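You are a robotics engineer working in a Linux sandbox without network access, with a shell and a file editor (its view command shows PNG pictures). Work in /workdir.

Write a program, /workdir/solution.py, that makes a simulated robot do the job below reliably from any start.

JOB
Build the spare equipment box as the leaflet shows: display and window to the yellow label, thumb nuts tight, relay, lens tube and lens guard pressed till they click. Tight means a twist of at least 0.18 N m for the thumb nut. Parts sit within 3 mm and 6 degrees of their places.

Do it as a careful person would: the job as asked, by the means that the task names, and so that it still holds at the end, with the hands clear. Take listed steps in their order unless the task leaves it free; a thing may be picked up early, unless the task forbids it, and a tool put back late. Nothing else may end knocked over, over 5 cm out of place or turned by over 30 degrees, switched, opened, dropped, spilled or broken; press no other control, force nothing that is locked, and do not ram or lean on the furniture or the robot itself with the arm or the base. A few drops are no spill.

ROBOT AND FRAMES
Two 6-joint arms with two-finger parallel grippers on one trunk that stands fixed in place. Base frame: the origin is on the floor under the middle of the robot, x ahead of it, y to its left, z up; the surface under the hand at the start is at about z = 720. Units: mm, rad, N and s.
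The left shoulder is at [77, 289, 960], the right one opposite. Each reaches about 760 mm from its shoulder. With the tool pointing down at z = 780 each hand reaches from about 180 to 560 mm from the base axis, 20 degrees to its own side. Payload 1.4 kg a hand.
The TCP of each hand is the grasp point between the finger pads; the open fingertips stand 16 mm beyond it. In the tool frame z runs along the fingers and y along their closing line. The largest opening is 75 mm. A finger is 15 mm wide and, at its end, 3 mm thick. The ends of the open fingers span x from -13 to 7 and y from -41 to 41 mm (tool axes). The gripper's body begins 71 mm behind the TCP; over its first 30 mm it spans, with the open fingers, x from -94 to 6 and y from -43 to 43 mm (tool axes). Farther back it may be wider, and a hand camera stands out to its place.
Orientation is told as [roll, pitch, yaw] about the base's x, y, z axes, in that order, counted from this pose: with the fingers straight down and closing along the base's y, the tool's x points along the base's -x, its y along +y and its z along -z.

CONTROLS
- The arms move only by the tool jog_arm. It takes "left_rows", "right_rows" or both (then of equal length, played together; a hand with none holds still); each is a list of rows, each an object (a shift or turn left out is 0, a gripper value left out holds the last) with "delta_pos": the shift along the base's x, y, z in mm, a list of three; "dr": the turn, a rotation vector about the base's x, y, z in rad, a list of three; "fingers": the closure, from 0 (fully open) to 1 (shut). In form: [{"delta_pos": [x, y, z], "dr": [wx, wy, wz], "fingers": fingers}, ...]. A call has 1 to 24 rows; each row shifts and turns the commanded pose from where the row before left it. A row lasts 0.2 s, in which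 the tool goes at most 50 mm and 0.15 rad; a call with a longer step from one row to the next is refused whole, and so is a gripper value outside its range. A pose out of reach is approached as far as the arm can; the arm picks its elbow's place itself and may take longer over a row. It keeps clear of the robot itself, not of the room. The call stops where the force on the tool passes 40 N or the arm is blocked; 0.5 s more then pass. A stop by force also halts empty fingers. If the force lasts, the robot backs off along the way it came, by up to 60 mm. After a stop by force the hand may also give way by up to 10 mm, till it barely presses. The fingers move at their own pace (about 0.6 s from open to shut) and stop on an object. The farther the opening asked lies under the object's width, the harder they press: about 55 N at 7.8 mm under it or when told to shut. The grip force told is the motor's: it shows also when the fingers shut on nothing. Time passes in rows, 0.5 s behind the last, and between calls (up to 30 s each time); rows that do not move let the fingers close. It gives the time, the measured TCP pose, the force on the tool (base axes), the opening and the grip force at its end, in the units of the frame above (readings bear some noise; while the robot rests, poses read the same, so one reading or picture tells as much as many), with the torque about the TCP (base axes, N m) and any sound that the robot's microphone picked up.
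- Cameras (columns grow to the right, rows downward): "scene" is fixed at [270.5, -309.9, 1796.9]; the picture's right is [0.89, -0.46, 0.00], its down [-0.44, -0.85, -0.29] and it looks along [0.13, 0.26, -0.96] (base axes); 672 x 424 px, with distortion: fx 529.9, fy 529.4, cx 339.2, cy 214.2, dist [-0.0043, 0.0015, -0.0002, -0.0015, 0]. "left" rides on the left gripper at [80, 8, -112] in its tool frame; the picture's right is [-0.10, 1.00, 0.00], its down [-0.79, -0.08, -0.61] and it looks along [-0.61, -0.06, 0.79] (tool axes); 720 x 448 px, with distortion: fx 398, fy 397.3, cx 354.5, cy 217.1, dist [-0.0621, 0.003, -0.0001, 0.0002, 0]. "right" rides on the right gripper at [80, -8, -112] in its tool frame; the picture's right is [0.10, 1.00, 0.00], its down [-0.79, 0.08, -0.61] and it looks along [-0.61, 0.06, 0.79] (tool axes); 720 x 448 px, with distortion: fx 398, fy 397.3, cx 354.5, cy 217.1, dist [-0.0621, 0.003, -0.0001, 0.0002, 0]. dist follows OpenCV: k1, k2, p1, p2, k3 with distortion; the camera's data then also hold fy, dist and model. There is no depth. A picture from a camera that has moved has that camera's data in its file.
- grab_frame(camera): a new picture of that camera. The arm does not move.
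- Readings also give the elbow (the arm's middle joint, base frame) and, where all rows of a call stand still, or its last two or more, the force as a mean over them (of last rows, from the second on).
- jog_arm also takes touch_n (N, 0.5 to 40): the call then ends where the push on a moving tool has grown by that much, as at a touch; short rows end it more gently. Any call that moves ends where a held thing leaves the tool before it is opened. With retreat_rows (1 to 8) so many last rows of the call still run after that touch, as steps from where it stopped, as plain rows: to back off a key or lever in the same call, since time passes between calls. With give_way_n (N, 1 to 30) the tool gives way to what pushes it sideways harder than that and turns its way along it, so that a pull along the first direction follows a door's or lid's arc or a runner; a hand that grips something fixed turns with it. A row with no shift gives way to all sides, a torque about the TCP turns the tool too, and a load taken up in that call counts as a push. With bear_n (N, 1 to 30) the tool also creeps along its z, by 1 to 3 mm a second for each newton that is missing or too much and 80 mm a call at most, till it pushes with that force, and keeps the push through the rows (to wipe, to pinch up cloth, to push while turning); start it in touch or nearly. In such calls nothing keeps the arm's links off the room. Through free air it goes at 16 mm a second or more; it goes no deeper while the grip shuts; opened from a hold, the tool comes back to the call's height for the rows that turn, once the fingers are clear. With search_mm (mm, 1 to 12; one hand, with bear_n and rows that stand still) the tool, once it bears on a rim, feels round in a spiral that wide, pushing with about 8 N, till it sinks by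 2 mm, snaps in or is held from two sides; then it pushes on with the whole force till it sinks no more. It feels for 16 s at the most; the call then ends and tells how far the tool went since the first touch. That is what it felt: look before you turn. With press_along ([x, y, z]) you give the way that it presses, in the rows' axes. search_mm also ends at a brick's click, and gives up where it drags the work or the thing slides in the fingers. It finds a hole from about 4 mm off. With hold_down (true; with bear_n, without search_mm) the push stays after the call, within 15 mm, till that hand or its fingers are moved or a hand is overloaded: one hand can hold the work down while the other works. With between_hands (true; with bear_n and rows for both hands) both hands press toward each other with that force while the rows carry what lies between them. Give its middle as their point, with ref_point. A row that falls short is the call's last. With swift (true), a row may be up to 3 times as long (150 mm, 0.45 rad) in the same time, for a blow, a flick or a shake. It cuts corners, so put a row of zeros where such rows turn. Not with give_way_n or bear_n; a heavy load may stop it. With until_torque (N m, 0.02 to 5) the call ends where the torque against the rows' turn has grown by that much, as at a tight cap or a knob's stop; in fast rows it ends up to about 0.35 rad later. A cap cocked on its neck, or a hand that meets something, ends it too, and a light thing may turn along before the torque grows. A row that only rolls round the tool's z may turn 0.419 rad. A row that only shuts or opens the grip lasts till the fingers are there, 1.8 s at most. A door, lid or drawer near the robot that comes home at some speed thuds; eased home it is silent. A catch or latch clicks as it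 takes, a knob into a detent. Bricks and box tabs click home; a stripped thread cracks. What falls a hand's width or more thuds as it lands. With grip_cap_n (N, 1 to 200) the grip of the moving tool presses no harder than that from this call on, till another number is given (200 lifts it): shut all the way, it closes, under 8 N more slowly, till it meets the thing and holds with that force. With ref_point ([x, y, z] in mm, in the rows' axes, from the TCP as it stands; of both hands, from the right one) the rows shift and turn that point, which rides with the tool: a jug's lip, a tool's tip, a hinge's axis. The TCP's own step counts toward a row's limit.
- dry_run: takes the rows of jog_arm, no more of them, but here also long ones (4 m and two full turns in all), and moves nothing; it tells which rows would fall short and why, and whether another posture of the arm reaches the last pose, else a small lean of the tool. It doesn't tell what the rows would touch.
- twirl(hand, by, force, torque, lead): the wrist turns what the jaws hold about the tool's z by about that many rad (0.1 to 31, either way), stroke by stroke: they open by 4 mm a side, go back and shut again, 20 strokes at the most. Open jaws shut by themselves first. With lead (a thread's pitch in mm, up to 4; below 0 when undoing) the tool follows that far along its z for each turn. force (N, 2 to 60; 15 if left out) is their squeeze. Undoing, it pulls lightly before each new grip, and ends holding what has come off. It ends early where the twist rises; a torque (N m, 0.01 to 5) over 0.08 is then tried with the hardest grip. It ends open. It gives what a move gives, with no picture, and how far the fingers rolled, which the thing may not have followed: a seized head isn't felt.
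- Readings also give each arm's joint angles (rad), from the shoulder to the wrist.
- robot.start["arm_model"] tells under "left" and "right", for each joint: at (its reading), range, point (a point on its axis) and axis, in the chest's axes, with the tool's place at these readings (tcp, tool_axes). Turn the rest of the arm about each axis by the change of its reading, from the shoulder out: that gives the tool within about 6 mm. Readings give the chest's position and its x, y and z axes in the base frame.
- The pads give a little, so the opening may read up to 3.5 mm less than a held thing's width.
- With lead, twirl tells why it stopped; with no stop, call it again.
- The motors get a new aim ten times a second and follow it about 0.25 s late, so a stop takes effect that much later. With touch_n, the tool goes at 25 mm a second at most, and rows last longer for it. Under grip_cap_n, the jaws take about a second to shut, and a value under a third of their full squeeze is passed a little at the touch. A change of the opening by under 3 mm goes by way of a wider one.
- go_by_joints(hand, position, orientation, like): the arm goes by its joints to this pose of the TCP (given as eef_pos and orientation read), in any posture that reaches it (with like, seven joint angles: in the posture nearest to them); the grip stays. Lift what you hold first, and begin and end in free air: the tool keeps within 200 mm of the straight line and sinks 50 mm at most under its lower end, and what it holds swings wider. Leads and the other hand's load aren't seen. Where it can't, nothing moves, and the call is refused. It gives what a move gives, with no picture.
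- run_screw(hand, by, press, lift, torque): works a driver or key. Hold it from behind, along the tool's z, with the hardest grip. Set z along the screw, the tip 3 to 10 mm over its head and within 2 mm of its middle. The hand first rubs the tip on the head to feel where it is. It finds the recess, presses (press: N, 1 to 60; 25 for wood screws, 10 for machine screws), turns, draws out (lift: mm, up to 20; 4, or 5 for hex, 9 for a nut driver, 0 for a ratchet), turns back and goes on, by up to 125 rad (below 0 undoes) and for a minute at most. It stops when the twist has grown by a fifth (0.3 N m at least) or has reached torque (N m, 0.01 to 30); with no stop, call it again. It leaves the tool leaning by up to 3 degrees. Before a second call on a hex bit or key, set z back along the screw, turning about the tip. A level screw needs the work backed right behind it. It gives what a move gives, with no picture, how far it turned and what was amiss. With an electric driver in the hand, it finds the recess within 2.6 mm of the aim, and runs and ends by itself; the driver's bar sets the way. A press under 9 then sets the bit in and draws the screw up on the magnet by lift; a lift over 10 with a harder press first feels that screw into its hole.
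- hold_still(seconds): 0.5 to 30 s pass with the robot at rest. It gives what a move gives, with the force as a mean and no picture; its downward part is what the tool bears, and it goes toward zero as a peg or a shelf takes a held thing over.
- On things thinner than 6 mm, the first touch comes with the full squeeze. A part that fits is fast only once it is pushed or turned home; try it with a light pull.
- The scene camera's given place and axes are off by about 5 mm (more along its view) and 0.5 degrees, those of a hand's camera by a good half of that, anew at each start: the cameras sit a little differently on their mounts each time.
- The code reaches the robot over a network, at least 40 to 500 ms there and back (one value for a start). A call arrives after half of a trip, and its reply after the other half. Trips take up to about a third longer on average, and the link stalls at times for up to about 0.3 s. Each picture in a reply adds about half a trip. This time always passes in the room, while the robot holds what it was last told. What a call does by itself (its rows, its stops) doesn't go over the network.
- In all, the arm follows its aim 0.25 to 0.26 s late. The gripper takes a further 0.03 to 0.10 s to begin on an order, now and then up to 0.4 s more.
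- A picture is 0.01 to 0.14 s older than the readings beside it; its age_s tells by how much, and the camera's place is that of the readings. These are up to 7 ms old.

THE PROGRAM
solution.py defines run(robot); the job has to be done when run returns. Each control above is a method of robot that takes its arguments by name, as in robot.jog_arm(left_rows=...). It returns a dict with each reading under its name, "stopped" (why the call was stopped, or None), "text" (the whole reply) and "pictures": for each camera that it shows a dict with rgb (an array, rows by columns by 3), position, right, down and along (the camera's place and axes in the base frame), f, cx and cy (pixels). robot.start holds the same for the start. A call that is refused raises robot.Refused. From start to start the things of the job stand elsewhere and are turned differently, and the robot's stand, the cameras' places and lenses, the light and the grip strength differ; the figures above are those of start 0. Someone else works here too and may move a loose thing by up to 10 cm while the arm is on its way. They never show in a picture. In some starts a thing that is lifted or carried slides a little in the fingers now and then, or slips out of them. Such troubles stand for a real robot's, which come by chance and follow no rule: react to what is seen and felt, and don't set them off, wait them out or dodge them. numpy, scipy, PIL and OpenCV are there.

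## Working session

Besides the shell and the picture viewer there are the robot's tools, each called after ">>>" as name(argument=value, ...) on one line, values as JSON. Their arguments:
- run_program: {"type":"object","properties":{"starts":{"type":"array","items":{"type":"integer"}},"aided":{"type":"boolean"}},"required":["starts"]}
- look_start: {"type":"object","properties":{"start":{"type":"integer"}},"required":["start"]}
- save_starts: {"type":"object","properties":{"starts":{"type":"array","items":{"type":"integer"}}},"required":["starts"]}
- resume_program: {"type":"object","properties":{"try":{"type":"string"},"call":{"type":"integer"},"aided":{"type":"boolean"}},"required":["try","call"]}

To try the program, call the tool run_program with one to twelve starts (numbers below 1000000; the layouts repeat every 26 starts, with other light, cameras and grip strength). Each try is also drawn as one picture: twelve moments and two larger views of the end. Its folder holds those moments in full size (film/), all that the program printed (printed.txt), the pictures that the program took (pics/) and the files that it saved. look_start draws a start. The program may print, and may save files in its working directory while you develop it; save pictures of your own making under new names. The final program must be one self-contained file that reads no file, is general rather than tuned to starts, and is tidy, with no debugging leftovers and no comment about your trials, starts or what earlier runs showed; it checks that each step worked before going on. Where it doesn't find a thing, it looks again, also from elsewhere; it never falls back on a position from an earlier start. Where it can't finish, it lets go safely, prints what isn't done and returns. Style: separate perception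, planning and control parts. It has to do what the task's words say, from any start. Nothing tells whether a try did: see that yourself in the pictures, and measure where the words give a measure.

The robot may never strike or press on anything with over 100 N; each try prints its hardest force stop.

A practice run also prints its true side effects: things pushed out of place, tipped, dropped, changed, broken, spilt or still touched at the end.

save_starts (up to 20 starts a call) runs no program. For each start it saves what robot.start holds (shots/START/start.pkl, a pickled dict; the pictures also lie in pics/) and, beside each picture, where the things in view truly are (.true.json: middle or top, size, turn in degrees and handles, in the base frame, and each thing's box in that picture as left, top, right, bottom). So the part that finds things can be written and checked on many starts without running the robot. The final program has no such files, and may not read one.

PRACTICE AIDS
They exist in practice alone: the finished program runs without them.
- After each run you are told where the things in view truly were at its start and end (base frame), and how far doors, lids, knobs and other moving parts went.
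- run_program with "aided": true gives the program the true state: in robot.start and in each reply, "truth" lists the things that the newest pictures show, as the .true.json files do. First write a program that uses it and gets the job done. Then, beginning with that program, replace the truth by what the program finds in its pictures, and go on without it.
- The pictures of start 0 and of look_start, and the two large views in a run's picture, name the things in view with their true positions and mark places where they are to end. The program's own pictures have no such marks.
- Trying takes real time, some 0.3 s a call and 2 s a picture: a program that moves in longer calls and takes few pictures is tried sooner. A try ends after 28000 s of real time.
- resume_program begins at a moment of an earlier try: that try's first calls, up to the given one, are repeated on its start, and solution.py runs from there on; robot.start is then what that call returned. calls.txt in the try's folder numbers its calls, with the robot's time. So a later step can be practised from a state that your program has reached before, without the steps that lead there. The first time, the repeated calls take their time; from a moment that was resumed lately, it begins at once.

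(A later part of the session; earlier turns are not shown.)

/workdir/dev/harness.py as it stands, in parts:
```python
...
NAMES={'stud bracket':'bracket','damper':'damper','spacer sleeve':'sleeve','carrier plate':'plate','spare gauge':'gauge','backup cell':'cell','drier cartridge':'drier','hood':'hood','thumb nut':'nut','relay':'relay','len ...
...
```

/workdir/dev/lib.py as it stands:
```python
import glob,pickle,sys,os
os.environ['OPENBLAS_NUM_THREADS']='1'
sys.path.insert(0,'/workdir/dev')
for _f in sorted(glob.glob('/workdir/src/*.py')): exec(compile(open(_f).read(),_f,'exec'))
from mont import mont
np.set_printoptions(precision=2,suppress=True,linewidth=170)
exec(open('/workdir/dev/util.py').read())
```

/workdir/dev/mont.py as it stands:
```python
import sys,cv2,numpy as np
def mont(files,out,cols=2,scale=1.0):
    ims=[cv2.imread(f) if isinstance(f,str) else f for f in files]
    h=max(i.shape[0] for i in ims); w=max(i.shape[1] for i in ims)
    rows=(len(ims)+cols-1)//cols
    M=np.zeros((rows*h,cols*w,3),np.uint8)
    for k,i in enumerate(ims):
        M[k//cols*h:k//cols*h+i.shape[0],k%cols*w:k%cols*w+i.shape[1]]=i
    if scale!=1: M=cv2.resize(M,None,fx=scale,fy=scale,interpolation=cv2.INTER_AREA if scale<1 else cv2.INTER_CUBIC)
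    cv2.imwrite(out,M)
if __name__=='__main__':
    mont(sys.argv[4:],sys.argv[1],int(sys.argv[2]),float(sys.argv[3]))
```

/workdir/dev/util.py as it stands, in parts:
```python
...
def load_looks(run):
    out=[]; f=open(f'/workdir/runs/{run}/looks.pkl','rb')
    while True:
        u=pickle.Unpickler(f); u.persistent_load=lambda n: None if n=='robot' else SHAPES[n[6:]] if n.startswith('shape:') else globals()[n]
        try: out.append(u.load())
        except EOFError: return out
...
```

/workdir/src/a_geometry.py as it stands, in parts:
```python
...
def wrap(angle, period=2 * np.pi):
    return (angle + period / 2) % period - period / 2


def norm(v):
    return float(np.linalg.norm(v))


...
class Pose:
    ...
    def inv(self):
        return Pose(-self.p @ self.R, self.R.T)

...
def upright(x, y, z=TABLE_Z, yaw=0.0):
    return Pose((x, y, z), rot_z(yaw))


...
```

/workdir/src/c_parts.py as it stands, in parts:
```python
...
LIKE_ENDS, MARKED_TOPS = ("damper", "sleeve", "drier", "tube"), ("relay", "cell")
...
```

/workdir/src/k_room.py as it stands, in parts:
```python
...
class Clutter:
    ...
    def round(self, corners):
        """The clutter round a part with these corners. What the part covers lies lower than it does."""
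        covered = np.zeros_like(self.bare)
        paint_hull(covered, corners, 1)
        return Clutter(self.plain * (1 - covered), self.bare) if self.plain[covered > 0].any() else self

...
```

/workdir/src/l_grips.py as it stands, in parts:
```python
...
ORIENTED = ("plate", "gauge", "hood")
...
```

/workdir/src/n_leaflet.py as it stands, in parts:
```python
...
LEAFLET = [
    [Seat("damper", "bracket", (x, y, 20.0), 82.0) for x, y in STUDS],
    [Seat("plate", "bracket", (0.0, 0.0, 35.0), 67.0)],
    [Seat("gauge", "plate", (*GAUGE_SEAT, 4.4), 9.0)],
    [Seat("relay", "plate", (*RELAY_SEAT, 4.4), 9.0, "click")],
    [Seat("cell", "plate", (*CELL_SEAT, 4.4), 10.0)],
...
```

>>> run_program(starts=[79,80,107,89,111,90,91,92,93,97,103], aided=true)

```text
start 79: the program ran to its end; ended at 2101 s after 1047 calls; force stops 0; side effects: none; picture: runs/033_start79/film.png
truly, at the start (base frame, mm): stud bracket middle [500.0, 33.0, 771.0], turned -89.0 degrees; damper middle [416.0, 314.0, 727.0], turned -153.0 degrees; spacer sleeve middle [436.0, 276.0, 743.0], turned -44.0 degrees; damper middle [297.0, 52.0, 727.0], turned -64.0 degrees; spacer sleeve middle [664.0, -60.0, 743.0], turned 171.0 degrees; damper middle [534.0, 275.0, 727.0], turned 130.0 degrees; spacer sleeve middle [624.0, 83.0, 743.0], turned 56.0 degrees; damper middle [412.0, -26.0, 727.0], turned -131.0 degrees; spacer sleeve middle [695.0, 57.0, 743.0], turned 160.0 degrees; carrier plate middle [631.0, 214.0, 727.0], turned -84.0 degrees; spare gauge middle [504.0, -232.0, 741.0], turned -71.0 degrees; backup cell middle [461.0, -120.0, 737.0], turned 114.0 degrees; drier cartridge middle [441.0, 205.0, 737.0], turned 97.0 degrees; hood middle [613.0, -198.0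, 755.0], turned -92.0 degrees; thumb nut middle [451.0, -353.0, 727.0], turned -116.0 degrees; thumb nut middle [590.0, -354.0, 727.0], turned 180.0 degrees
truly, at the end (base frame, mm): stud bracket middle [349.0, 15.0, 771.0], turned -25.0 degrees; damper middle [280.0, 2.0, 747.0], turned 136.0 degrees; spacer sleeve middle [280.0, 3.0, 783.0], turned -151.0 degrees; carrier plate middle [349.0, 15.0, 762.0], turned -25.0 degrees; hood middle [349.0, 16.0, 794.0], turned -25.0 degrees; thumb nut middle [280.0, 3.0, 816.0], turned -105.0 degrees; thumb nut middle [385.0, -45.0, 816.0], turned -73.0 degrees; thumb nut middle [313.0, 76.0, 816.0], turned -119.0 degrees; thumb nut middle [418.0, 27.0, 816.0], turned -166.0 degrees; lens tube middle [339.0, -9.0, 808.0], turned -47.0 degrees; lens guard middle [339.0, -9.0, 819.0], turned 166.0 degrees; drive roller middle [461.0, 469.0, 740.0], turned 180.0 degrees; steel roller middle [528.0, 475.0, 740.0], turned 180.0 degrees; steel roller middle [594.0, 475.0, 740.0], turned 180.0 degrees
calls 1047 pics 326 cpu 449 troubles ['82:the guard is not where it was', '558:the hood does not show on its seat']

start 80: the program ran to its end; ended at 1940 s after 1009 calls; force stops 0; side effects: none; picture: runs/033_start80/film.png
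truly, at the start (base frame, mm): stud bracket middle [597.0, -18.0, 771.0], turned -145.0 degrees; damper middle [323.0, 281.0, 727.0], turned 72.0 degrees; spacer sleeve middle [446.0, 238.0, 743.0], turned -166.0 degrees; damper middle [332.0, 14.0, 727.0], turned 136.0 degrees; spacer sleeve middle [483.0, 117.0, 743.0], turned -41.0 degrees; damper middle [372.0, 286.0, 727.0], turned 72.0 degrees; spacer sleeve middle [452.0, 4.0, 743.0], turned -157.0 degrees; damper middle [326.0, -99.0, 727.0], turned 75.0 degrees; spacer sleeve middle [646.0, 137.0, 743.0], turned 175.0 degrees; carrier plate middle [596.0, 251.0, 727.0], turned -94.0 degrees; spare gauge middle [597.0, -362.0, 741.0], turned -98.0 degrees; backup cell middle [537.0, 113.0, 737.0], turned 34.0 degrees; drier cartridge middle [404.0, 46.0, 737.0], turned 73.0 degrees; hood middle [572.0, -214.0, 755.0], turned -174.0 degrees; thumb nut middle [410.0, -9.0, 727.0], turned 175.0 degrees; thumb nut middle [435.0, -159.0, 727.0], turned -21.0 degrees
truly, at the end (base frame, mm): stud bracket middle [334.0, 6.0, 771.0], turned 120.0 degrees; damper middle [339.0, 76.0, 747.0], turned 34.0 degrees; damper middle [270.0, 37.0, 747.0], turned 158.0 degrees; spacer sleeve middle [271.0, 36.0, 783.0], turned -12.0 degrees; spacer sleeve middle [340.0, 76.0, 783.0], turned 153.0 degrees; carrier plate middle [334.0, 6.0, 762.0], turned 120.0 degrees; hood middle [334.0, 5.0, 794.0], turned 120.0 degrees; thumb nut middle [339.0, 77.0, 816.0], turned 86.0 degrees; thumb nut middle [329.0, -64.0, 816.0], turned -46.0 degrees; thumb nut middle [270.0, 36.0, 816.0], turned 11.0 degrees; thumb nut middle [398.0, -23.0, 816.0], turned 22.0 degrees; lens tube middle [356.0, 18.0, 808.0], turned -48.0 degrees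; lens guard middle [356.0, 18.0, 819.0], turned 115.0 degrees; drive roller middle [461.0, 469.0, 740.0], turned -180.0 degrees; steel roller middle [528.0, 475.0, 740.0], turned 180.0 degrees; steel roller middle [593.0, 475.0, 740.0], turned -180.0 degrees
calls 1009 pics 304 cpu 281 troubles ['158:the right hand did not get to its place: out of reach', '164:the damper is not where it was', '311:the plate slipped from the fingers']

start 107: the program ran to its end; ended at 2147 s after 1145 calls; force stops 0; side effects: none; picture: runs/033_start107/film.png
truly, at the start (base frame, mm): stud bracket middle [616.0, -40.0, 771.0], turned 175.0 degrees; damper middle [421.0, 238.0, 727.0], turned -160.0 degrees; spacer sleeve middle [470.0, 228.0, 743.0], turned -67.0 degrees; damper middle [467.0, 345.0, 727.0], turned -25.0 degrees; spacer sleeve middle [644.0, 46.0, 743.0], turned 24.0 degrees; damper middle [474.0, 73.0, 727.0], turned 108.0 degrees; spacer sleeve middle [632.0, 128.0, 743.0], turned 47.0 degrees; damper middle [522.0, 102.0, 727.0], turned -115.0 degrees; spacer sleeve middle [358.0, 146.0, 743.0], turned 145.0 degrees; carrier plate middle [694.0, 234.0, 727.0], turned -96.0 degrees; spare gauge middle [551.0, -169.0, 741.0], turned -16.0 degrees; backup cell middle [337.0, 44.0, 737.0], turned -61.0 degrees; drier cartridge middle [581.0, 49.0, 737.0], turned 37.0 degrees; hood middle [668.0, -211.0, 755.0], turned -93.0 degrees; thumb nut middle [309.0, -236.0, 727.0], turned -17.0 degrees; thumb nut middle [462.0, -336.0, 727.0], turned -100.0 degrees
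truly, at the end (base frame, mm): stud bracket middle [347.0, -15.0, 771.0], turned -160.0 degrees; damper middle [278.0, 3.0, 747.0], turned -99.0 degrees; spacer sleeve middle [387.0, 43.0, 783.0], turned -15.0 degrees; carrier plate middle [347.0, -14.0, 762.0], turned -160.0 degrees; spare gauge middle [339.0, 10.0, 781.0], turned -160.0 degrees; hood middle [347.0, -15.0, 794.0], turned -160.0 degrees; thumb nut middle [279.0, 3.0, 816.0], turned -22.0 degrees; thumb nut middle [415.0, -32.0, 816.0], turned -103.0 degrees; thumb nut middle [306.0, -72.0, 816.0], turned 71.0 degrees; thumb nut middle [387.0, 43.0, 816.0], turned -110.0 degrees; lens tube middle [339.0, 10.0, 808.0], turned -86.0 degrees; lens guard middle [339.0, 10.0, 819.0], turned -90.0 degrees; drive roller middle [511.0, 469.0, 740.0], turned 180.0 degrees; brown narrow brick middle [-120.0, -510.0, 748.0], turned -179.0 degrees; brown narrow brick middle [-108.0, -380.0, 748.0], turned 178.0 degrees; steel roller middle [578.0, 475.0, 740.0], turned 180.0 degrees
calls 1145 pics 361 cpu 357 troubles ['184:the right hand did not get to its place: out of reach', '199:the bracket is not where it was', '408:the gauge slipped from the fingers']

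start 89: the program ran to its end; ended at 2443 s after 1119 calls; force stops 0; side effects: none; picture: runs/033_start89/film.png
truly, at the start (base frame, mm): stud bracket middle [501.0, 19.0, 771.0], turned -90.0 degrees; damper middle [348.0, 318.0, 727.0], turned 81.0 degrees; spacer sleeve middle [665.0, 52.0, 743.0], turned 47.0 degrees; damper middle [298.0, 244.0, 727.0], turned 86.0 degrees; spacer sleeve middle [733.0, 304.0, 743.0], turned 157.0 degrees; damper middle [318.0, 29.0, 727.0], turned -139.0 degrees; spacer sleeve middle [273.0, 100.0, 743.0], turned 168.0 degrees; damper middle [586.0, 20.0, 727.0], turned -107.0 degrees; spacer sleeve middle [597.0, 297.0, 743.0], turned 96.0 degrees; carrier plate middle [594.0, 216.0, 727.0], turned -4.0 degrees; spare gauge middle [662.0, -340.0, 741.0], turned 127.0 degrees; backup cell middle [457.0, 197.0, 737.0], turned -142.0 degrees; drier cartridge middle [367.0, -95.0, 737.0], turned -41.0 degrees; hood middle [614.0, -183.0, 755.0], turned -81.0 degrees; thumb nut middle [592.0, -52.0, 727.0], turned 18.0 degrees; thumb nut middle [407.0, 32.0, 727.0], turned 79.0 degrees
truly, at the end (base frame, mm): stud bracket middle [345.0, 27.0, 771.0], turned -158.0 degrees; damper middle [384.0, 86.0, 747.0], turned 56.0 degrees; damper middle [277.0, 42.0, 747.0], turned -147.0 degrees; carrier plate middle [346.0, 26.0, 762.0], turned -158.0 degrees; spare gauge middle [337.0, 50.0, 781.0], turned -158.0 degrees; hood middle [346.0, 27.0, 794.0], turned -158.0 degrees; thumb nut middle [384.0, 86.0, 816.0], turned -31.0 degrees; thumb nut middle [414.0, 11.0, 816.0], turned 60.0 degrees; thumb nut middle [307.0, -32.0, 816.0], turned -90.0 degrees; thumb nut middle [277.0, 42.0, 816.0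], turned -86.0 degrees; lens tube middle [337.0, 50.0, 808.0], turned -111.0 degrees; lens guard middle [337.0, 50.0, 819.0], turned 157.0 degrees; drive roller middle [461.0, 469.0, 740.0], turned 180.0 degrees; brick sensor middle [429.0, 630.0, 741.0], turned -90.0 degrees; steel roller middle [528.0, 475.0, 740.0], turned 180.0 degrees; steel roller middle [594.0, 475.0, 740.0], turned 180.0 degrees
calls 1118 pics 341 cpu 290 troubles ['950:row 1 steps farther than a row can; nothing moved']

start 111: the program ran to its end; ended at 1037 s after 515 calls; force stops 0; side effects: eb cell is still touched; picture: runs/033_start111/film.png
truly, at the start (base frame, mm): stud bracket middle [632.0, -81.0, 771.0], turned -89.0 degrees; damper middle [572.0, 233.0, 727.0], turned 85.0 degrees; spacer sleeve middle [383.0, -29.0, 743.0], turned 67.0 degrees; damper middle [509.0, 109.0, 727.0], turned -170.0 degrees; spacer sleeve middle [519.0, 290.0, 743.0], turned -80.0 degrees; damper middle [383.0, 137.0, 727.0], turned -121.0 degrees; spacer sleeve middle [482.0, -64.0, 743.0], turned 105.0 degrees; damper middle [658.0, 71.0, 727.0], turned 103.0 degrees; spacer sleeve middle [397.0, 63.0, 743.0], turned 105.0 degrees; carrier plate middle [718.0, 197.0, 727.0], turned 171.0 degrees; spare gauge middle [575.0, -299.0, 741.0], turned -143.0 degrees; backup cell middle [530.0, -143.0, 737.0], turned -157.0 degrees; drier cartridge middle [720.0, -114.0, 737.0], turned -73.0 degrees; hood middle [724.0, -440.0, 755.0], turned -51.0 degrees; thumb nut middle [443.0, -188.0, 727.0], turned 31.0 degrees; thumb nut middle [484.0, -239.0, 727.0], turned 118.0 degrees
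truly, at the end (base frame, mm): stud bracket middle [352.0, -44.0, 771.0], turned -59.0 degrees; spacer sleeve middle [327.0, -236.0, 743.0], turned 38.0 degrees; damper middle [416.0, -73.0, 747.0], turned -175.0 degrees; spacer sleeve middle [519.0, 290.0, 743.0], turned -80.0 degrees; damper middle [356.0, 27.0, 747.0], turned -138.0 degrees; spacer sleeve middle [326.0, -308.0, 743.0], turned 133.0 degrees; spacer sleeve middle [397.0, 63.0, 743.0], turned 105.0 degrees; carrier plate middle [352.0, -43.0, 762.0], turned -58.0 degrees; spare gauge middle [330.0, -57.0, 781.0], turned -59.0 degrees; backup cell middle [379.0, -30.0, 807.0], turned 149.0 degrees; drier cartridge middle [720.0, -114.0, 737.0], turned -73.0 degrees; hood middle [724.0, -440.0, 755.0], turned -51.0 degrees; thumb nut middle [398.0, -284.0, 727.0], turned 23.0 degrees; thumb nut middle [484.0, -239.0, 727.0], turned 118.0 degrees; thumb nut middle [497.0, -352.0, 727.0], turned -145.0 degrees; thumb nut middle [574.0, -224.0, 727.0], turned 103.0 degrees
Stopped: there is no free spot for the cell. Not fitted: cell, drier, tube, sleeve, sleeve, sleeve, sleeve, hood, nut, nut, nut, nut, guard.
The hands could not be taken clear: there is no free spot for the cell.
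calls 515 pics 192 cpu 188 troubles ['514:the cell did not go in', '515:there is no free spot for the cell']

start 90: the program ran to its end; ended at 2037 s after 1054 calls; force stops 0; side effects: none; picture: runs/033_start90/film.png
truly, at the start (base frame, mm): stud bracket middle [608.0, 13.0, 771.0], turned -175.0 degrees; damper middle [501.0, 182.0, 727.0], turned -152.0 degrees; spacer sleeve middle [370.0, 244.0, 743.0], turned 126.0 degrees; damper middle [638.0, 139.0, 727.0], turned 101.0 degrees; spacer sleeve middle [532.0, -91.0, 743.0], turned 122.0 degrees; damper middle [465.0, 50.0, 727.0], turned -178.0 degrees; spacer sleeve middle [552.0, 102.0, 743.0], turned 53.0 degrees; damper middle [302.0, 280.0, 727.0], turned 114.0 degrees; spacer sleeve middle [351.0, 6.0, 743.0], turned -3.0 degrees; carrier plate middle [691.0, 251.0, 727.0], turned -109.0 degrees; spare gauge middle [517.0, -245.0, 741.0], turned 68.0 degrees; backup cell middle [449.0, -116.0, 737.0], turned 27.0 degrees; drier cartridge middle [331.0, 142.0, 737.0], turned -109.0 degrees; hood middle [684.0, -176.0, 755.0], turned -76.0 degrees; thumb nut middle [509.0, -365.0, 727.0], turned -176.0 degrees; thumb nut middle [575.0, -333.0, 727.0], turned -99.0 degrees
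truly, at the end (base frame, mm): stud bracket middle [334.0, 16.0, 771.0], turned -122.0 degrees; spacer sleeve middle [399.0, 44.0, 783.0], turned 145.0 degrees; damper middle [269.0, -11.0, 747.0], turned 45.0 degrees; spacer sleeve middle [332.0, 86.0, 783.0], turned 30.0 degrees; damper middle [331.0, 87.0, 747.0], turned 50.0 degrees; carrier plate middle [334.0, 15.0, 762.0], turned -122.0 degrees; spare gauge middle [312.0, 29.0, 781.0], turned -122.0 degrees; hood middle [333.0, 17.0, 794.0], turned -123.0 degrees; thumb nut middle [337.0, -54.0, 816.0], turned -171.0 degrees; thumb nut middle [331.0, 87.0, 816.0], turned 28.0 degrees; thumb nut middle [399.0, 44.0, 816.0], turned -10.0 degrees; thumb nut middle [269.0, -11.0, 816.0], turned -135.0 degrees; lens tube middle [312.0, 29.0, 808.0], turned -108.0 degrees; lens guard middle [312.0, 29.0, 819.0], turned 37.0 degrees; drive roller middle [511.0, 469.0, 740.0], turned 180.0 degrees; brown narrow brick middle [-120.0, -510.0, 748.0], turned -179.0 degrees
calls 1054 pics 323 cpu 287 troubles []

start 91: the program ran to its end; ended at 2088 s after 1066 calls; force stops 0; side effects: none; picture: runs/033_start91/film.png
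truly, at the start (base frame, mm): stud bracket middle [556.0, -75.0, 771.0], turned -85.0 degrees; damper middle [347.0, 263.0, 727.0], turned -51.0 degrees; spacer sleeve middle [361.0, 140.0, 743.0], turned 67.0 degrees; damper middle [378.0, 14.0, 727.0], turned 3.0 degrees; spacer sleeve middle [714.0, 28.0, 743.0], turned -10.0 degrees; damper middle [595.0, 70.0, 727.0], turned 110.0 degrees; spacer sleeve middle [732.0, 77.0, 743.0], turned -10.0 degrees; damper middle [483.0, 128.0, 727.0], turned 159.0 degrees; spacer sleeve middle [449.0, -40.0, 743.0], turned -88.0 degrees; carrier plate middle [632.0, 179.0, 727.0], turned -96.0 degrees; spare gauge middle [726.0, -78.0, 741.0], turned -120.0 degrees; backup cell middle [370.0, -112.0, 737.0], turned -59.0 degrees; drier cartridge middle [461.0, -212.0, 737.0], turned 49.0 degrees; hood middle [561.0, -281.0, 755.0], turned -82.0 degrees; thumb nut middle [287.0, -325.0, 727.0], turned -58.0 degrees; thumb nut middle [425.0, -458.0, 727.0], turned -23.0 degrees
truly, at the end (base frame, mm): stud bracket middle [323.0, -26.0, 771.0], turned -165.0 degrees; damper middle [368.0, 27.0, 747.0], turned -85.0 degrees; spacer sleeve middle [389.0, -50.0, 783.0], turned 122.0 degrees; spacer sleeve middle [368.0, 27.0, 783.0], turned -45.0 degrees; damper middle [257.0, -3.0, 747.0], turned 92.0 degrees; spacer sleeve middle [257.0, -3.0, 783.0], turned -109.0 degrees; spacer sleeve middle [278.0, -80.0, 783.0], turned -118.0 degrees; carrier plate middle [323.0, -25.0, 762.0], turned -165.0 degrees; spare gauge middle [316.0, 0.0, 781.0], turned -165.0 degrees; backup cell middle [327.0, -55.0, 777.0], turned -2.0 degrees; drier cartridge middle [298.0, -61.0, 777.0], turned 6.0 degrees; hood middle [323.0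, -27.0, 794.0], turned -165.0 degrees; lens tube middle [316.0, 0.0, 808.0], turned 125.0 degrees; relay middle [360.0, -45.0, 775.0], turned 14.0 degrees; lens guard middle [316.0, 0.0, 819.0], turned -88.0 degrees; brick sensor middle [478.0, 530.0, 741.0], turned -90.0 degrees
calls 1066 pics 323 cpu 262 troubles []

start 92: the program ran to its end; ended at 2410 s after 1224 calls; force stops 0; side effects: none; picture: runs/033_start92/film.png
truly, at the start (base frame, mm): stud bracket middle [530.0, 8.0, 771.0], turned -90.0 degrees; damper middle [415.0, 116.0, 727.0], turned -109.0 degrees; spacer sleeve middle [654.0, 83.0, 743.0], turned 167.0 degrees; damper middle [391.0, 62.0, 727.0], turned 172.0 degrees; spacer sleeve middle [399.0, 157.0, 743.0], turned 55.0 degrees; damper middle [644.0, 24.0, 727.0], turned 107.0 degrees; spacer sleeve middle [411.0, 4.0, 743.0], turned 22.0 degrees; damper middle [359.0, 13.0, 727.0], turned 94.0 degrees; spacer sleeve middle [624.0, 336.0, 743.0], turned -115.0 degrees; carrier plate middle [599.0, 212.0, 727.0], turned 95.0 degrees; spare gauge middle [644.0, -32.0, 741.0], turned 165.0 degrees; backup cell middle [321.0, 195.0, 737.0], turned -18.0 degrees; drier cartridge middle [372.0, 246.0, 737.0], turned -45.0 degrees; hood middle [601.0, -224.0, 755.0], turned -84.0 degrees; thumb nut middle [363.0, -144.0, 727.0], turned 75.0 degrees; thumb nut middle [563.0, -404.0, 727.0], turned 167.0 degrees
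truly, at the end (base frame, mm): stud bracket middle [333.0, 13.0, 771.0], turned -159.0 degrees; damper middle [373.0, 71.0, 747.0], turned -174.0 degrees; damper middle [264.0, 30.0, 747.0], turned 90.0 degrees; carrier plate middle [333.0, 14.0, 762.0], turned -159.0 degrees; spare gauge middle [324.0, 38.0, 781.0], turned -160.0 degrees; hood middle [333.0, 15.0, 794.0], turned -159.0 degrees; thumb nut middle [293.0, -45.0, 816.0], turned 49.0 degrees; thumb nut middle [264.0, 30.0, 816.0], turned -80.0 degrees; thumb nut middle [401.0, -4.0, 816.0], turned 138.0 degrees; thumb nut middle [373.0, 71.0, 816.0], turned 157.0 degrees; lens tube middle [324.0, 38.0, 808.0], turned -113.0 degrees; lens guard middle [324.0, 38.0, 819.0], turned 165.0 degrees; drive roller middle [461.0, 469.0, 740.0], turned 180.0 degrees; brick sensor middle [429.0, 630.0, 741.0], turned -90.0 degrees; steel roller middle [528.0, 475.0, 740.0], turned 180.0 degrees
calls 1224 pics 399 cpu 506 troubles ['656:the hood is not where it was', '681:the hood does not show on its seat']

start 93: the program ran to its end; ended at 2018 s after 1134 calls; force stops 0; side effects: none; picture: runs/033_start93/film.png
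truly, at the start (base frame, mm): stud bracket middle [534.0, -160.0, 771.0], turned -87.0 degrees; damper middle [431.0, 111.0, 727.0], turned 142.0 degrees; spacer sleeve middle [412.0, 34.0, 743.0], turned -132.0 degrees; damper middle [439.0, -35.0, 727.0], turned 92.0 degrees; spacer sleeve middle [348.0, 115.0, 743.0], turned 84.0 degrees; damper middle [472.0, 143.0, 727.0], turned -174.0 degrees; spacer sleeve middle [294.0, -94.0, 743.0], turned 132.0 degrees; damper middle [690.0, -94.0, 727.0], turned -161.0 degrees; spacer sleeve middle [487.0, 69.0, 751.0], turned -99.0 degrees; carrier plate middle [605.0, 58.0, 727.0], turned -127.0 degrees; spare gauge middle [393.0, -270.0, 741.0], turned -153.0 degrees; backup cell middle [468.0, -315.0, 737.0], turned 114.0 degrees; drier cartridge middle [432.0, -133.0, 737.0], turned 23.0 degrees; hood middle [733.0, -469.0, 755.0], turned 18.0 degrees; thumb nut middle [334.0, -556.0, 727.0], turned 152.0 degrees; thumb nut middle [636.0, -241.0, 727.0], turned -136.0 degrees
truly, at the end (base frame, mm): stud bracket middle [299.0, -79.0, 771.0], turned -84.0 degrees; damper middle [345.0, -133.0, 747.0], turned 126.0 degrees; spacer sleeve middle [333.0, -17.0, 783.0], turned 170.0 degrees; damper middle [333.0, -17.0, 747.0], turned 104.0 degrees; spacer sleeve middle [253.0, -26.0, 783.0], turned 41.0 degrees; damper middle [252.0, -26.0, 747.0], turned -109.0 degrees; spacer sleeve middle [345.0, -133.0, 783.0], turned 70.0 degrees; damper middle [266.0, -141.0, 747.0], turned -126.0 degrees; spacer sleeve middle [265.0, -141.0, 783.0], turned 13.0 degrees; carrier plate middle [299.0, -79.0, 762.0], turned -84.0 degrees; spare gauge middle [273.0, -81.0, 781.0], turned -84.0 degrees; hood middle [299.0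, -79.0, 794.0], turned -84.0 degrees; thumb nut middle [253.0, -26.0, 816.0], turned -133.0 degrees; thumb nut middle [332.0, -17.0, 816.0], turned 177.0 degrees; thumb nut middle [265.0, -141.0, 816.0], turned 2.0 degrees; lens tube middle [273.0, -81.0, 808.0], turned 33.0 degrees
calls 1134 pics 352 cpu 345 troubles ['632:the hood is not where it was']

start 97: the program ran to its end; ended at 1962 s after 1058 calls; force stops 0; side effects: none; picture: runs/033_start97/film.png
truly, at the start (base frame, mm): stud bracket middle [580.0, -69.0, 771.0], turned 90.0 degrees; damper middle [457.0, 208.0, 727.0], turned 114.0 degrees; spacer sleeve middle [601.0, -216.0, 743.0], turned -14.0 degrees; damper middle [504.0, 229.0, 727.0], turned 40.0 degrees; spacer sleeve middle [436.0, -3.0, 743.0], turned 146.0 degrees; damper middle [588.0, 195.0, 727.0], turned -53.0 degrees; spacer sleeve middle [538.0, -194.0, 743.0], turned -104.0 degrees; damper middle [737.0, -162.0, 727.0], turned 172.0 degrees; spacer sleeve middle [378.0, 81.0, 743.0], turned 126.0 degrees; carrier plate middle [678.0, 134.0, 727.0], turned -97.0 degrees; spare gauge middle [421.0, -124.0, 741.0], turned -102.0 degrees; backup cell middle [472.0, 137.0, 737.0], turned -60.0 degrees; drier cartridge middle [494.0, -133.0, 737.0], turned 149.0 degrees; hood middle [591.0, -387.0, 755.0], turned 82.0 degrees; thumb nut middle [405.0, -241.0, 727.0], turned 60.0 degrees; thumb nut middle [256.0, -282.0, 727.0], turned 167.0 degrees
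truly, at the end (base frame, mm): stud bracket middle [337.0, -11.0, 771.0], turned 168.0 degrees; damper middle [386.0, -63.0, 747.0], turned -13.0 degrees; damper middle [272.0, -38.0, 747.0], turned 81.0 degrees; carrier plate middle [338.0, -12.0, 762.0], turned 168.0 degrees; spare gauge middle [343.0, 13.0, 781.0], turned 168.0 degrees; hood middle [337.0, -12.0, 794.0], turned 168.0 degrees; thumb nut middle [289.0, 40.0, 816.0], turned 179.0 degrees; thumb nut middle [272.0, -38.0, 816.0], turned 6.0 degrees; thumb nut middle [402.0, 16.0, 816.0], turned 147.0 degrees; lens tube middle [343.0, 13.0, 808.0], turned -158.0 degrees
calls 1058 pics 325 cpu 273 troubles []

start 103: the program ran to its end; ended at 2691 s after 1194 calls; force stops 0; side effects: none; picture: runs/033_start103/film.png
truly, at the start (base frame, mm): stud bracket middle [519.0, 12.0, 771.0], turned 91.0 degrees; damper middle [294.0, 110.0, 727.0], turned -154.0 degrees; spacer sleeve middle [753.0, 295.0, 743.0], turned 145.0 degrees; damper middle [434.0, 60.0, 727.0], turned 104.0 degrees; spacer sleeve middle [644.0, 138.0, 743.0], turned 22.0 degrees; damper middle [499.0, 143.0, 727.0], turned 157.0 degrees; spacer sleeve middle [421.0, -51.0, 743.0], turned -104.0 degrees; damper middle [407.0, 133.0, 727.0], turned -25.0 degrees; spacer sleeve middle [410.0, 295.0, 743.0], turned 150.0 degrees; carrier plate middle [638.0, 248.0, 727.0], turned -96.0 degrees; spare gauge middle [363.0, -229.0, 741.0], turned -75.0 degrees; backup cell middle [472.0, 288.0, 737.0], turned -175.0 degrees; drier cartridge middle [723.0, -51.0, 737.0], turned 87.0 degrees; hood middle [585.0, -226.0, 755.0], turned -91.0 degrees; thumb nut middle [466.0, -136.0, 727.0], turned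 -133.0 degrees; thumb nut middle [332.0, -42.0, 727.0], turned -60.0 degrees
truly, at the end (base frame, mm): stud bracket middle [339.0, -17.0, 771.0], turned 36.0 degrees; damper middle [410.0, -16.0, 747.0], turned 88.0 degrees; spacer sleeve middle [315.0, -83.0, 783.0], turned -80.0 degrees; damper middle [315.0, -82.0, 747.0], turned 88.0 degrees; spacer sleeve middle [270.0, -18.0, 783.0], turned 175.0 degrees; carrier plate middle [339.0, -17.0, 762.0], turned 36.0 degrees; spare gauge middle [354.0, -38.0, 781.0], turned 36.0 degrees; hood middle [340.0, -17.0, 794.0], turned 36.0 degrees; thumb nut middle [410.0, -15.0, 816.0], turned 177.0 degrees; thumb nut middle [363.0, 50.0, 816.0], turned -160.0 degrees; thumb nut middle [316.0, -83.0, 816.0], turned 51.0 degrees; thumb nut middle [269.0, -18.0, 816.0], turned 178.0 degrees; lens tube middle [354.0, -38.0, 808.0], turned 42.0 degrees; lens guard middle [354.0, -38.0, 819.0], turned 68.0 degrees; brick sensor middle [479.0, 630.0, 741.0], turned -90.0 degrees; drive roller middle [511.0, 469.0, 740.0], turned 180.0 degrees
calls 1193 pics 375 cpu 304 troubles ['345:the relay slipped from the fingers', '375:32 is not a number from 1 to 30', '1081:the nut is not where it was']
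```

```bash
cd /workdir; cat > dev/verify.py <<'EOF'
# verify.py RUNPREFIX : last true pose of each part against its seat; clicks; nut twists
exec(open('/workdir/dev/lib.py').read())
import re
for run in sorted(glob.glob(f'/workdir/runs/{sys.argv[1]}_start*')):
    name=run.split('/')[-1]; L=load_looks(name); last={}
    for l in L:
        br=[t for t in l['truth'] or [] if t['name']=='stud bracket']
        if not br: continue
        b=upright(*br[0]['centre'][:2],720,np.radians(br[0]['yaw']))
        for t in l['truth']:
            k=NAMES.get(t['name'])
            if not k or k=='bracket': continue
            p=b.inv()([*t['centre'][:2],t['foot_top_z'][0]])
            if norm(p[:2])>85: continue
            seats=[s for st in LEAFLET for s in st if s.kind==k]
            def at(s): return np.array(s.at)+(at(next(x for st in LEAFLET for x in st if x.kind==s.base)) if s.base!='bracket' else 0)
            s=min(seats,key=lambda s:norm((at(s)-p)[:2])); last[(k,s.at)]=(p-at(s),t['tilt'],wrap(np.radians(t['yaw'])-b.yaw) if k in ORIENTED else 0,l['call'])
    bad={k:(v[0].round(1),v[1],round(np.degrees(v[2])),v[3]) for k,v in last.items() if norm(v[0][:2])>2.2 or abs(v[0][2])>1.6 or v[1]>2 and k[0] not in LIKE_ENDS or abs(v[2])>0.05}
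    txt=open(run+'/log.txt').read(); lines=txt.split('\n'); tw=[]
    for i,ln in enumerate(lines):
        if '-> True' in ln and any('tighten' in x for x in lines[max(i-16,0):i]):
            tw.append(float(re.search(r'M \[[^,]*, [^,]*, ([^\]]*)\]',lines[i-1])[1]))
    print(name,len(last),'bad',bad,'sounds',re.findall(r'heard: ([\w ,]*)',txt),'twists',tw)
EOF
python dev/verify.py 033
```

```text
033_start103 15 bad {} sounds ['thud ', 'snap', 'snap', 'snap'] twists [0.44, 0.49, 0.45, 0.46, 0.52, 0.58, 0.5, 0.55]
033_start107 16 bad {} sounds ['snap', 'snap', 'snap'] twists [0.4, 0.38, 0.46, 0.44, 0.52, 0.42, 0.56, 0.47]
033_start111 7 bad {('cell', (3.0, 29.3, 4.4)): (array([-1.4,  2.4,  7.6]), 26, 0, 513)} sounds ['snap'] twists []
033_start79 16 bad {} sounds ['snap', 'snap', 'snap'] twists [0.37, 0.48, 0.52, 0.38, 0.4, 0.49, 0.66, 0.4]
033_start80 15 bad {} sounds ['snap', 'snap', 'snap'] twists [0.44, 0.39, 0.4, 0.37, 0.48, 0.47, 0.5, 0.54]
033_start89 15 bad {} sounds ['snap', 'snap', 'snap'] twists [0.49, 0.39, 0.44, 0.41, 0.52, 0.44, 0.56, 0.49]
033_start90 18 bad {} sounds ['snap', 'snap', 'pop', 'snap, snap'] twists [0.44, 0.44, 0.45, 0.42, 0.43, 0.5, 0.51, 0.49]
033_start91 16 bad {} sounds ['snap', 'snap', 'snap'] twists [0.41, 0.52, 0.41, 0.47, 0.47, 0.53, 0.51, 0.5]
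033_start92 16 bad {} sounds ['snap', 'snap', 'snap'] twists [0.47, 0.44, 0.39, 0.41, 0.48, 0.54, 0.43, 0.52]
033_start93 16 bad {} sounds ['snap', 'snap', 'snap'] twists [0.38, 0.47, 0.46, 0.44, 0.4, 0.51, 0.48, 0.55]
033_start97 19 bad {} sounds ['snap', 'snap', 'snap'] twists [0.5, 0.44, 0.44, 0.38, 0.5, 0.47, 0.52, 0.48]
```

```bash
cd /workdir; awk -F'[][ ]' '$2>=452 && $2<=482' runs/033_start111/log.txt | cut -c1-250; tail -22 runs/033_start111/log.txt | cut -c1-250
```

```text
[452 927s]    ~ jog_a r 3 [-1.6 -1.4 30.3]  at [354.2, 5.8, 817.8] F [2.6, 3.3, -1.6] M [0.03, -0.03, 0.06] op 27.8  
[453 927s]    look relay#7:0.84/82 plate#5:0.64/391[-0.5  0.1] damper#2:0.61/8[-0.8  0.4] gauge#6:0.73/116[-0.5  0.4] | low:  tool [358.7  -5.1 811. ]
[453 927s] CHECKPOINT relay real 1875s cpu 168s pics 164
[454 929s]   ~ jog_a r 1 [-0.  -0.6  7.3]  at [354.1, 4.7, 825.3] F [-1.3, -0.9, -1.9] M [-0.01, -0.04, 0.0] op 27.8  
[454 929s] fit Seat(cell (3.0, 29.3, 4.4))
[454 929s]  bring Seat(cell (3.0, 29.3, 4.4))
[454 929s]   -> M(cell#8 G(right w14 t0 h-9 o34 c0.0 at[ 410. -356.  750.] ) -> P([378.  -30.9 759.4] y-58) h40)
[454 929s]  pick cell#8 G(right w14 t0 h-9 o34 c0.0 at[ 410. -356.  750.] )
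[454 929s]   park left
[455 934s]     ~ jog_a r 16 [  56.  -363.   -20.8]  at [411.1, -358.4, 806.8] F [0.0, -0.1, 1.8] M [0.04, 0.04, 0.01] op 34.0  
[456 934s]     look cell#8:0.78/76[-0.2 -0.4] nut#17:0.54/71[-0.3 -0.3] nut#18:0.79/65[  13.8 -112.9] nut#19:0.76/62[-0.3  0.7] | low:  tool [ 411.6 -356.6  805.5]
[457 936s]     ~ jog_a r 3 [ -1.   -0.1 -32. ]  at [409.3, -357.4, 774.5] F [-0.1, 0.0, 1.3] M [0.0, 0.06, 0.0] op 34.0  
[458 936s]     look cell#8:0.71/87[-0.1 -0.4] nut#17:0.57/76[-0.4 -0.3] nut#18:0.78/58[  13.8 -112.9] nut#19:0.76/66[-0.3  0.7] | low:  tool [ 409.7 -356.3  772.9]
[459 938s]     ~ jog_a r 3 [  0.4  -0.  -22.9]  at [410.0, -357.7, 751.4] F [0.2, -0.2, 0.9] M [-0.02, 0.04, -0.06] op 34.0  
[460 938s]     look cell#8:0.70/96[-0.1 -0.4] nut#17:0.47/78[-0.4 -0.3] nut#18:0.69/55[  13.8 -112.9] nut#19:0.75/68[-0.3  0.7] | low:  tool [ 410.3 -355.4  749.7]
[461 940s]     ~ jog_a r 2 [0. 0. 0.]  at [409.5, -357.7, 750.8] F [-0.7, 0.4, 1.1] M [0.0, 0.02, 0.01] op 12.5  
[462 940s]     look cell#8:0.73/39[ 0.4 -0.8] nut#17:0.53/78[-0.4 -0.3] nut#18:0.68/20[  13.8 -112.9] nut#19:0.75/68[-0.3  0.7] | low:  tool [ 410.3 -355.5  749.6]
[463 942s]     ~ jog_a r 2 [-0.5  0.2 19.5]  at [408.8, -357.2, 768.4] F [0.3, 0.3, -1.8] M [0.0, -0.05, -0.03] op 12.5  
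[463 942s]  park left
[464 947s]    ~ jog_a r 24 [-31.2 335.2  56.2]  at [378.6, -22.0, 826.9] F [-0.2, -0.7, 0.6] M [-0.08, 0.03, -0.02] op 12.5  
[465 947s]    look relay#7:0.51/78 plate#5:0.75/323[-0.5  0. ] gauge#6:0.70/91[-0.5  0.4] bracket#0:0.63/184[-1.  -0.4] | low:  tool [378.5 -31.2 822.9]
[465 947s]    held P([378.2 -30.7 793.4] y-53) true [379.0, -31.0] [793.0, 827.0] yaw 151.0 tilt 0 [([352.0, -44.0], -59.0)]
[465 947s]  enter right Seat(cell (3.0, 29.3, 4.4))
[466 951s]     ~ jog_a r 9 [ -0.5   0.2 -20.3]  at [377.6, -21.6, 807.1] F [0.6, 0.1, 0.5] M [-0.01, -0.01, -0.03] op 12.5  
[467 951s]     look relay#7:0.51/81 plate#5:0.72/323[-0.5  0. ] gauge#6:0.75/106[-0.6  0.4] bracket#0:0.62/187[-1.  -0.4] | low:  tool [377.4 -30.6 802.5]
[467 951s]     held P([375.6 -32.1 771.6] y-53 LEAN7) true [378.0, -30.0] [773.0, 806.0] yaw 151.0 tilt 0 [([352.0, -44.0], -59.0)]
[468 955s]     ~ jog_a r 12 [ 0.  -1.3 -9.2]  at [377.9, -23.3, 802.9] F [1.1, 2.1, 13.2] M [-0.06, 0.02, 0.0] op 12.5  
[469 955s]     look plate#5:0.75/337[-0.6  0. ] relay#7:0.57/82 gauge#6:0.67/120[-0.6  0.4] bracket#0:0.65/183[-1.  -0.5] | low:  tool [377.4 -32.2 798.7]
[469 955s]     held P([377.7 -31.  767.8] y-53) true [379.0, -31.0] [768.0, 804.0] yaw 151.0 tilt 6 [([352.0, -44.0], -59.0)]
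[470 958s]     ~ jog_a r 9 [ 0.  -0.4  9.9]  at [378.3, -23.0, 808.0] F [-0.5, 1.1, 1.2] M [-0.06, 0.01, -0.01] op 12.5  
[471 958s]     look plate#5:0.75/346[-0.6  0. ] relay#7:0.59/82 gauge#6:0.64/115[-0.6  0.4] bracket#0:0.65/183[-1.  -0.5] | low:  tool [377.4 -32.2 803. ]
[471 958s]     held P([375.8 -32.1 772.2] y-53 LEAN5) true [379.0, -31.0] [772.0, 808.0] yaw 151.0 tilt 7 [([352.0, -44.0], -59.0)]
[472 962s]     ~ jog_a r 12 [ 0.3 -0.5 -9.9]  at [377.7, -24.1, 803.3] F [-3.6, -1.1, 12.5] M [-0.03, -0.1, -0.03] op 12.5  
[473 962s]     look plate#5:0.70/347[-0.6  0. ] relay#7:0.64/82 gauge#6:0.66/128[-0.7  0.4] bracket#0:0.63/180[-1.  -0.5] | low:  tool [377.3 -33.2 798.7]
[473 962s]     held P([377.7 -31.5 768. ] y-53) true [379.0, -31.0] [768.0, 804.0] yaw 150.0 tilt 11 [([352.0, -44.0], -59.0)]
[474 966s]     ~ jog_a r 9 [-0.7  0.3  9.9]  at [377.9, -23.9, 807.2] F [0.0, 1.0, 3.0] M [-0.08, 0.0, 0.01] op 12.5  
[475 966s]     look plate#5:0.77/348[-0.6  0. ] relay#7:0.63/82 gauge#6:0.65/125[-0.7  0.4] bracket#0:0.65/181[-1.  -0.5] | low:  tool [376.9 -33.4 801.5]
[475 966s]     held P([377.2 -32.  770.8] y-53) true [379.0, -31.0] [771.0, 807.0] yaw 151.0 tilt 11 [([352.0, -44.0], -59.0)]
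[476 970s]     ~ jog_a r 12 [ 0.3  0.6 -9.7]  at [377.9, -23.2, 803.4] F [-0.1, 0.8, 12.5] M [-0.02, 0.03, 0.0] op 12.5  
[477 970s]     look plate#5:0.70/351[-0.6  0. ] relay#7:0.67/85 gauge#6:0.65/125[-0.7  0.4] bracket#0:0.63/178[-1.  -0.5] | low:  tool [377.5 -32.  798.7]
[477 970s]     held P([377.6 -30.3 768.1] y-53) true [380.0, -30.0] [768.0, 804.0] yaw 151.0 tilt 11 [([352.0, -44.0], -59.0)]
[478 973s]     ~ jog_a r 9 [ 0.6  0.3 10.1]  at [378.4, -22.2, 808.1] F [-0.1, 0.0, 0.7] M [-0.03, -0.01, -0.02] op 12.5  
[479 973s]     look relay#7:0.64/82 plate#5:0.76/344[-0.6  0. ] gauge#6:0.67/118[-0.7  0.4] bracket#0:0.65/179[-1.  -0.5] | low:  tool [377.7 -31.6 802.1]
[479 973s]     held P([378.  -30.  771.5] y-53) true [380.0, -29.0] [771.0, 807.0] yaw 151.0 tilt 11 [([352.0, -44.0], -59.0)]
[480 977s]     ~ jog_a r 12 [  0.5   0.3 -10.1]  at [379.2, -22.3, 803.6] F [0.2, 1.9, 13.3] M [-0.07, 0.01, -0.01] op 12.5  
[481 977s]     look relay#7:0.68/85 plate#5:0.73/349[-0.6  0. ] gauge#6:0.71/119[-0.7  0.4] bracket#0:0.63/173[-1.  -0.5] | low:  tool [378.7 -31.2 798.9]
[481 977s]     held P([379.1 -29.4 768.3] y-53) true [381.0, -29.0] [768.0, 805.0] yaw 151.0 tilt 12 [([352.0, -44.0], -59.0)]
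[482 981s]     ~ jog_a r 9 [-2.3 -1.9  9.6]  at [377.1, -23.9, 807.6] F [0.0, 0.2, 0.7] M [-0.02, -0.01, -0.03] op 12.5  
[514 1035s]      ~ jog_a r 2 [ 0.3 -0.6 16.6]  at [375.8, -24.8, 811.7] F [-0.4, 0.2, -1.3] M [0.04, -0.04, -0.02] op 12.5  
[514 1035s]    -> False
[514 1035s]   TROUBLE the cell did not go in
[515 1037s]   ~ jog_a r 2 [ 0.1 -0.4 15.3]  at [375.5, -25.4, 827.5] F [0.1, 0.8, -1.4] M [0.04, -0.04, 0.03] op 12.5  
[515 1037s] set_aside right
[515 1037s]  TROUBLE there is no free spot for the cell
[515 1037s] set_aside right
[515 1037s]  TROUBLE there is no free spot for the cell
[515 1037s] set_aside right
[515 1037s]  TROUBLE there is no free spot for the cell
[515 1037s] set_aside right
[515 1037s]  TROUBLE there is no free spot for the cell
[515 1037s] set_aside right
[515 1037s]  TROUBLE there is no free spot for the cell
[515 1037s] set_aside right
[515 1037s]  TROUBLE there is no free spot for the cell
[515 1037s] set_aside right
[515 1037s]  TROUBLE there is no free spot for the cell
[515 1037s] set_aside right
[515 1037s]  TROUBLE there is no free spot for the cell
[515 1037s] set_aside right
[515 1037s]  TROUBLE there is no free spot for the cell
```

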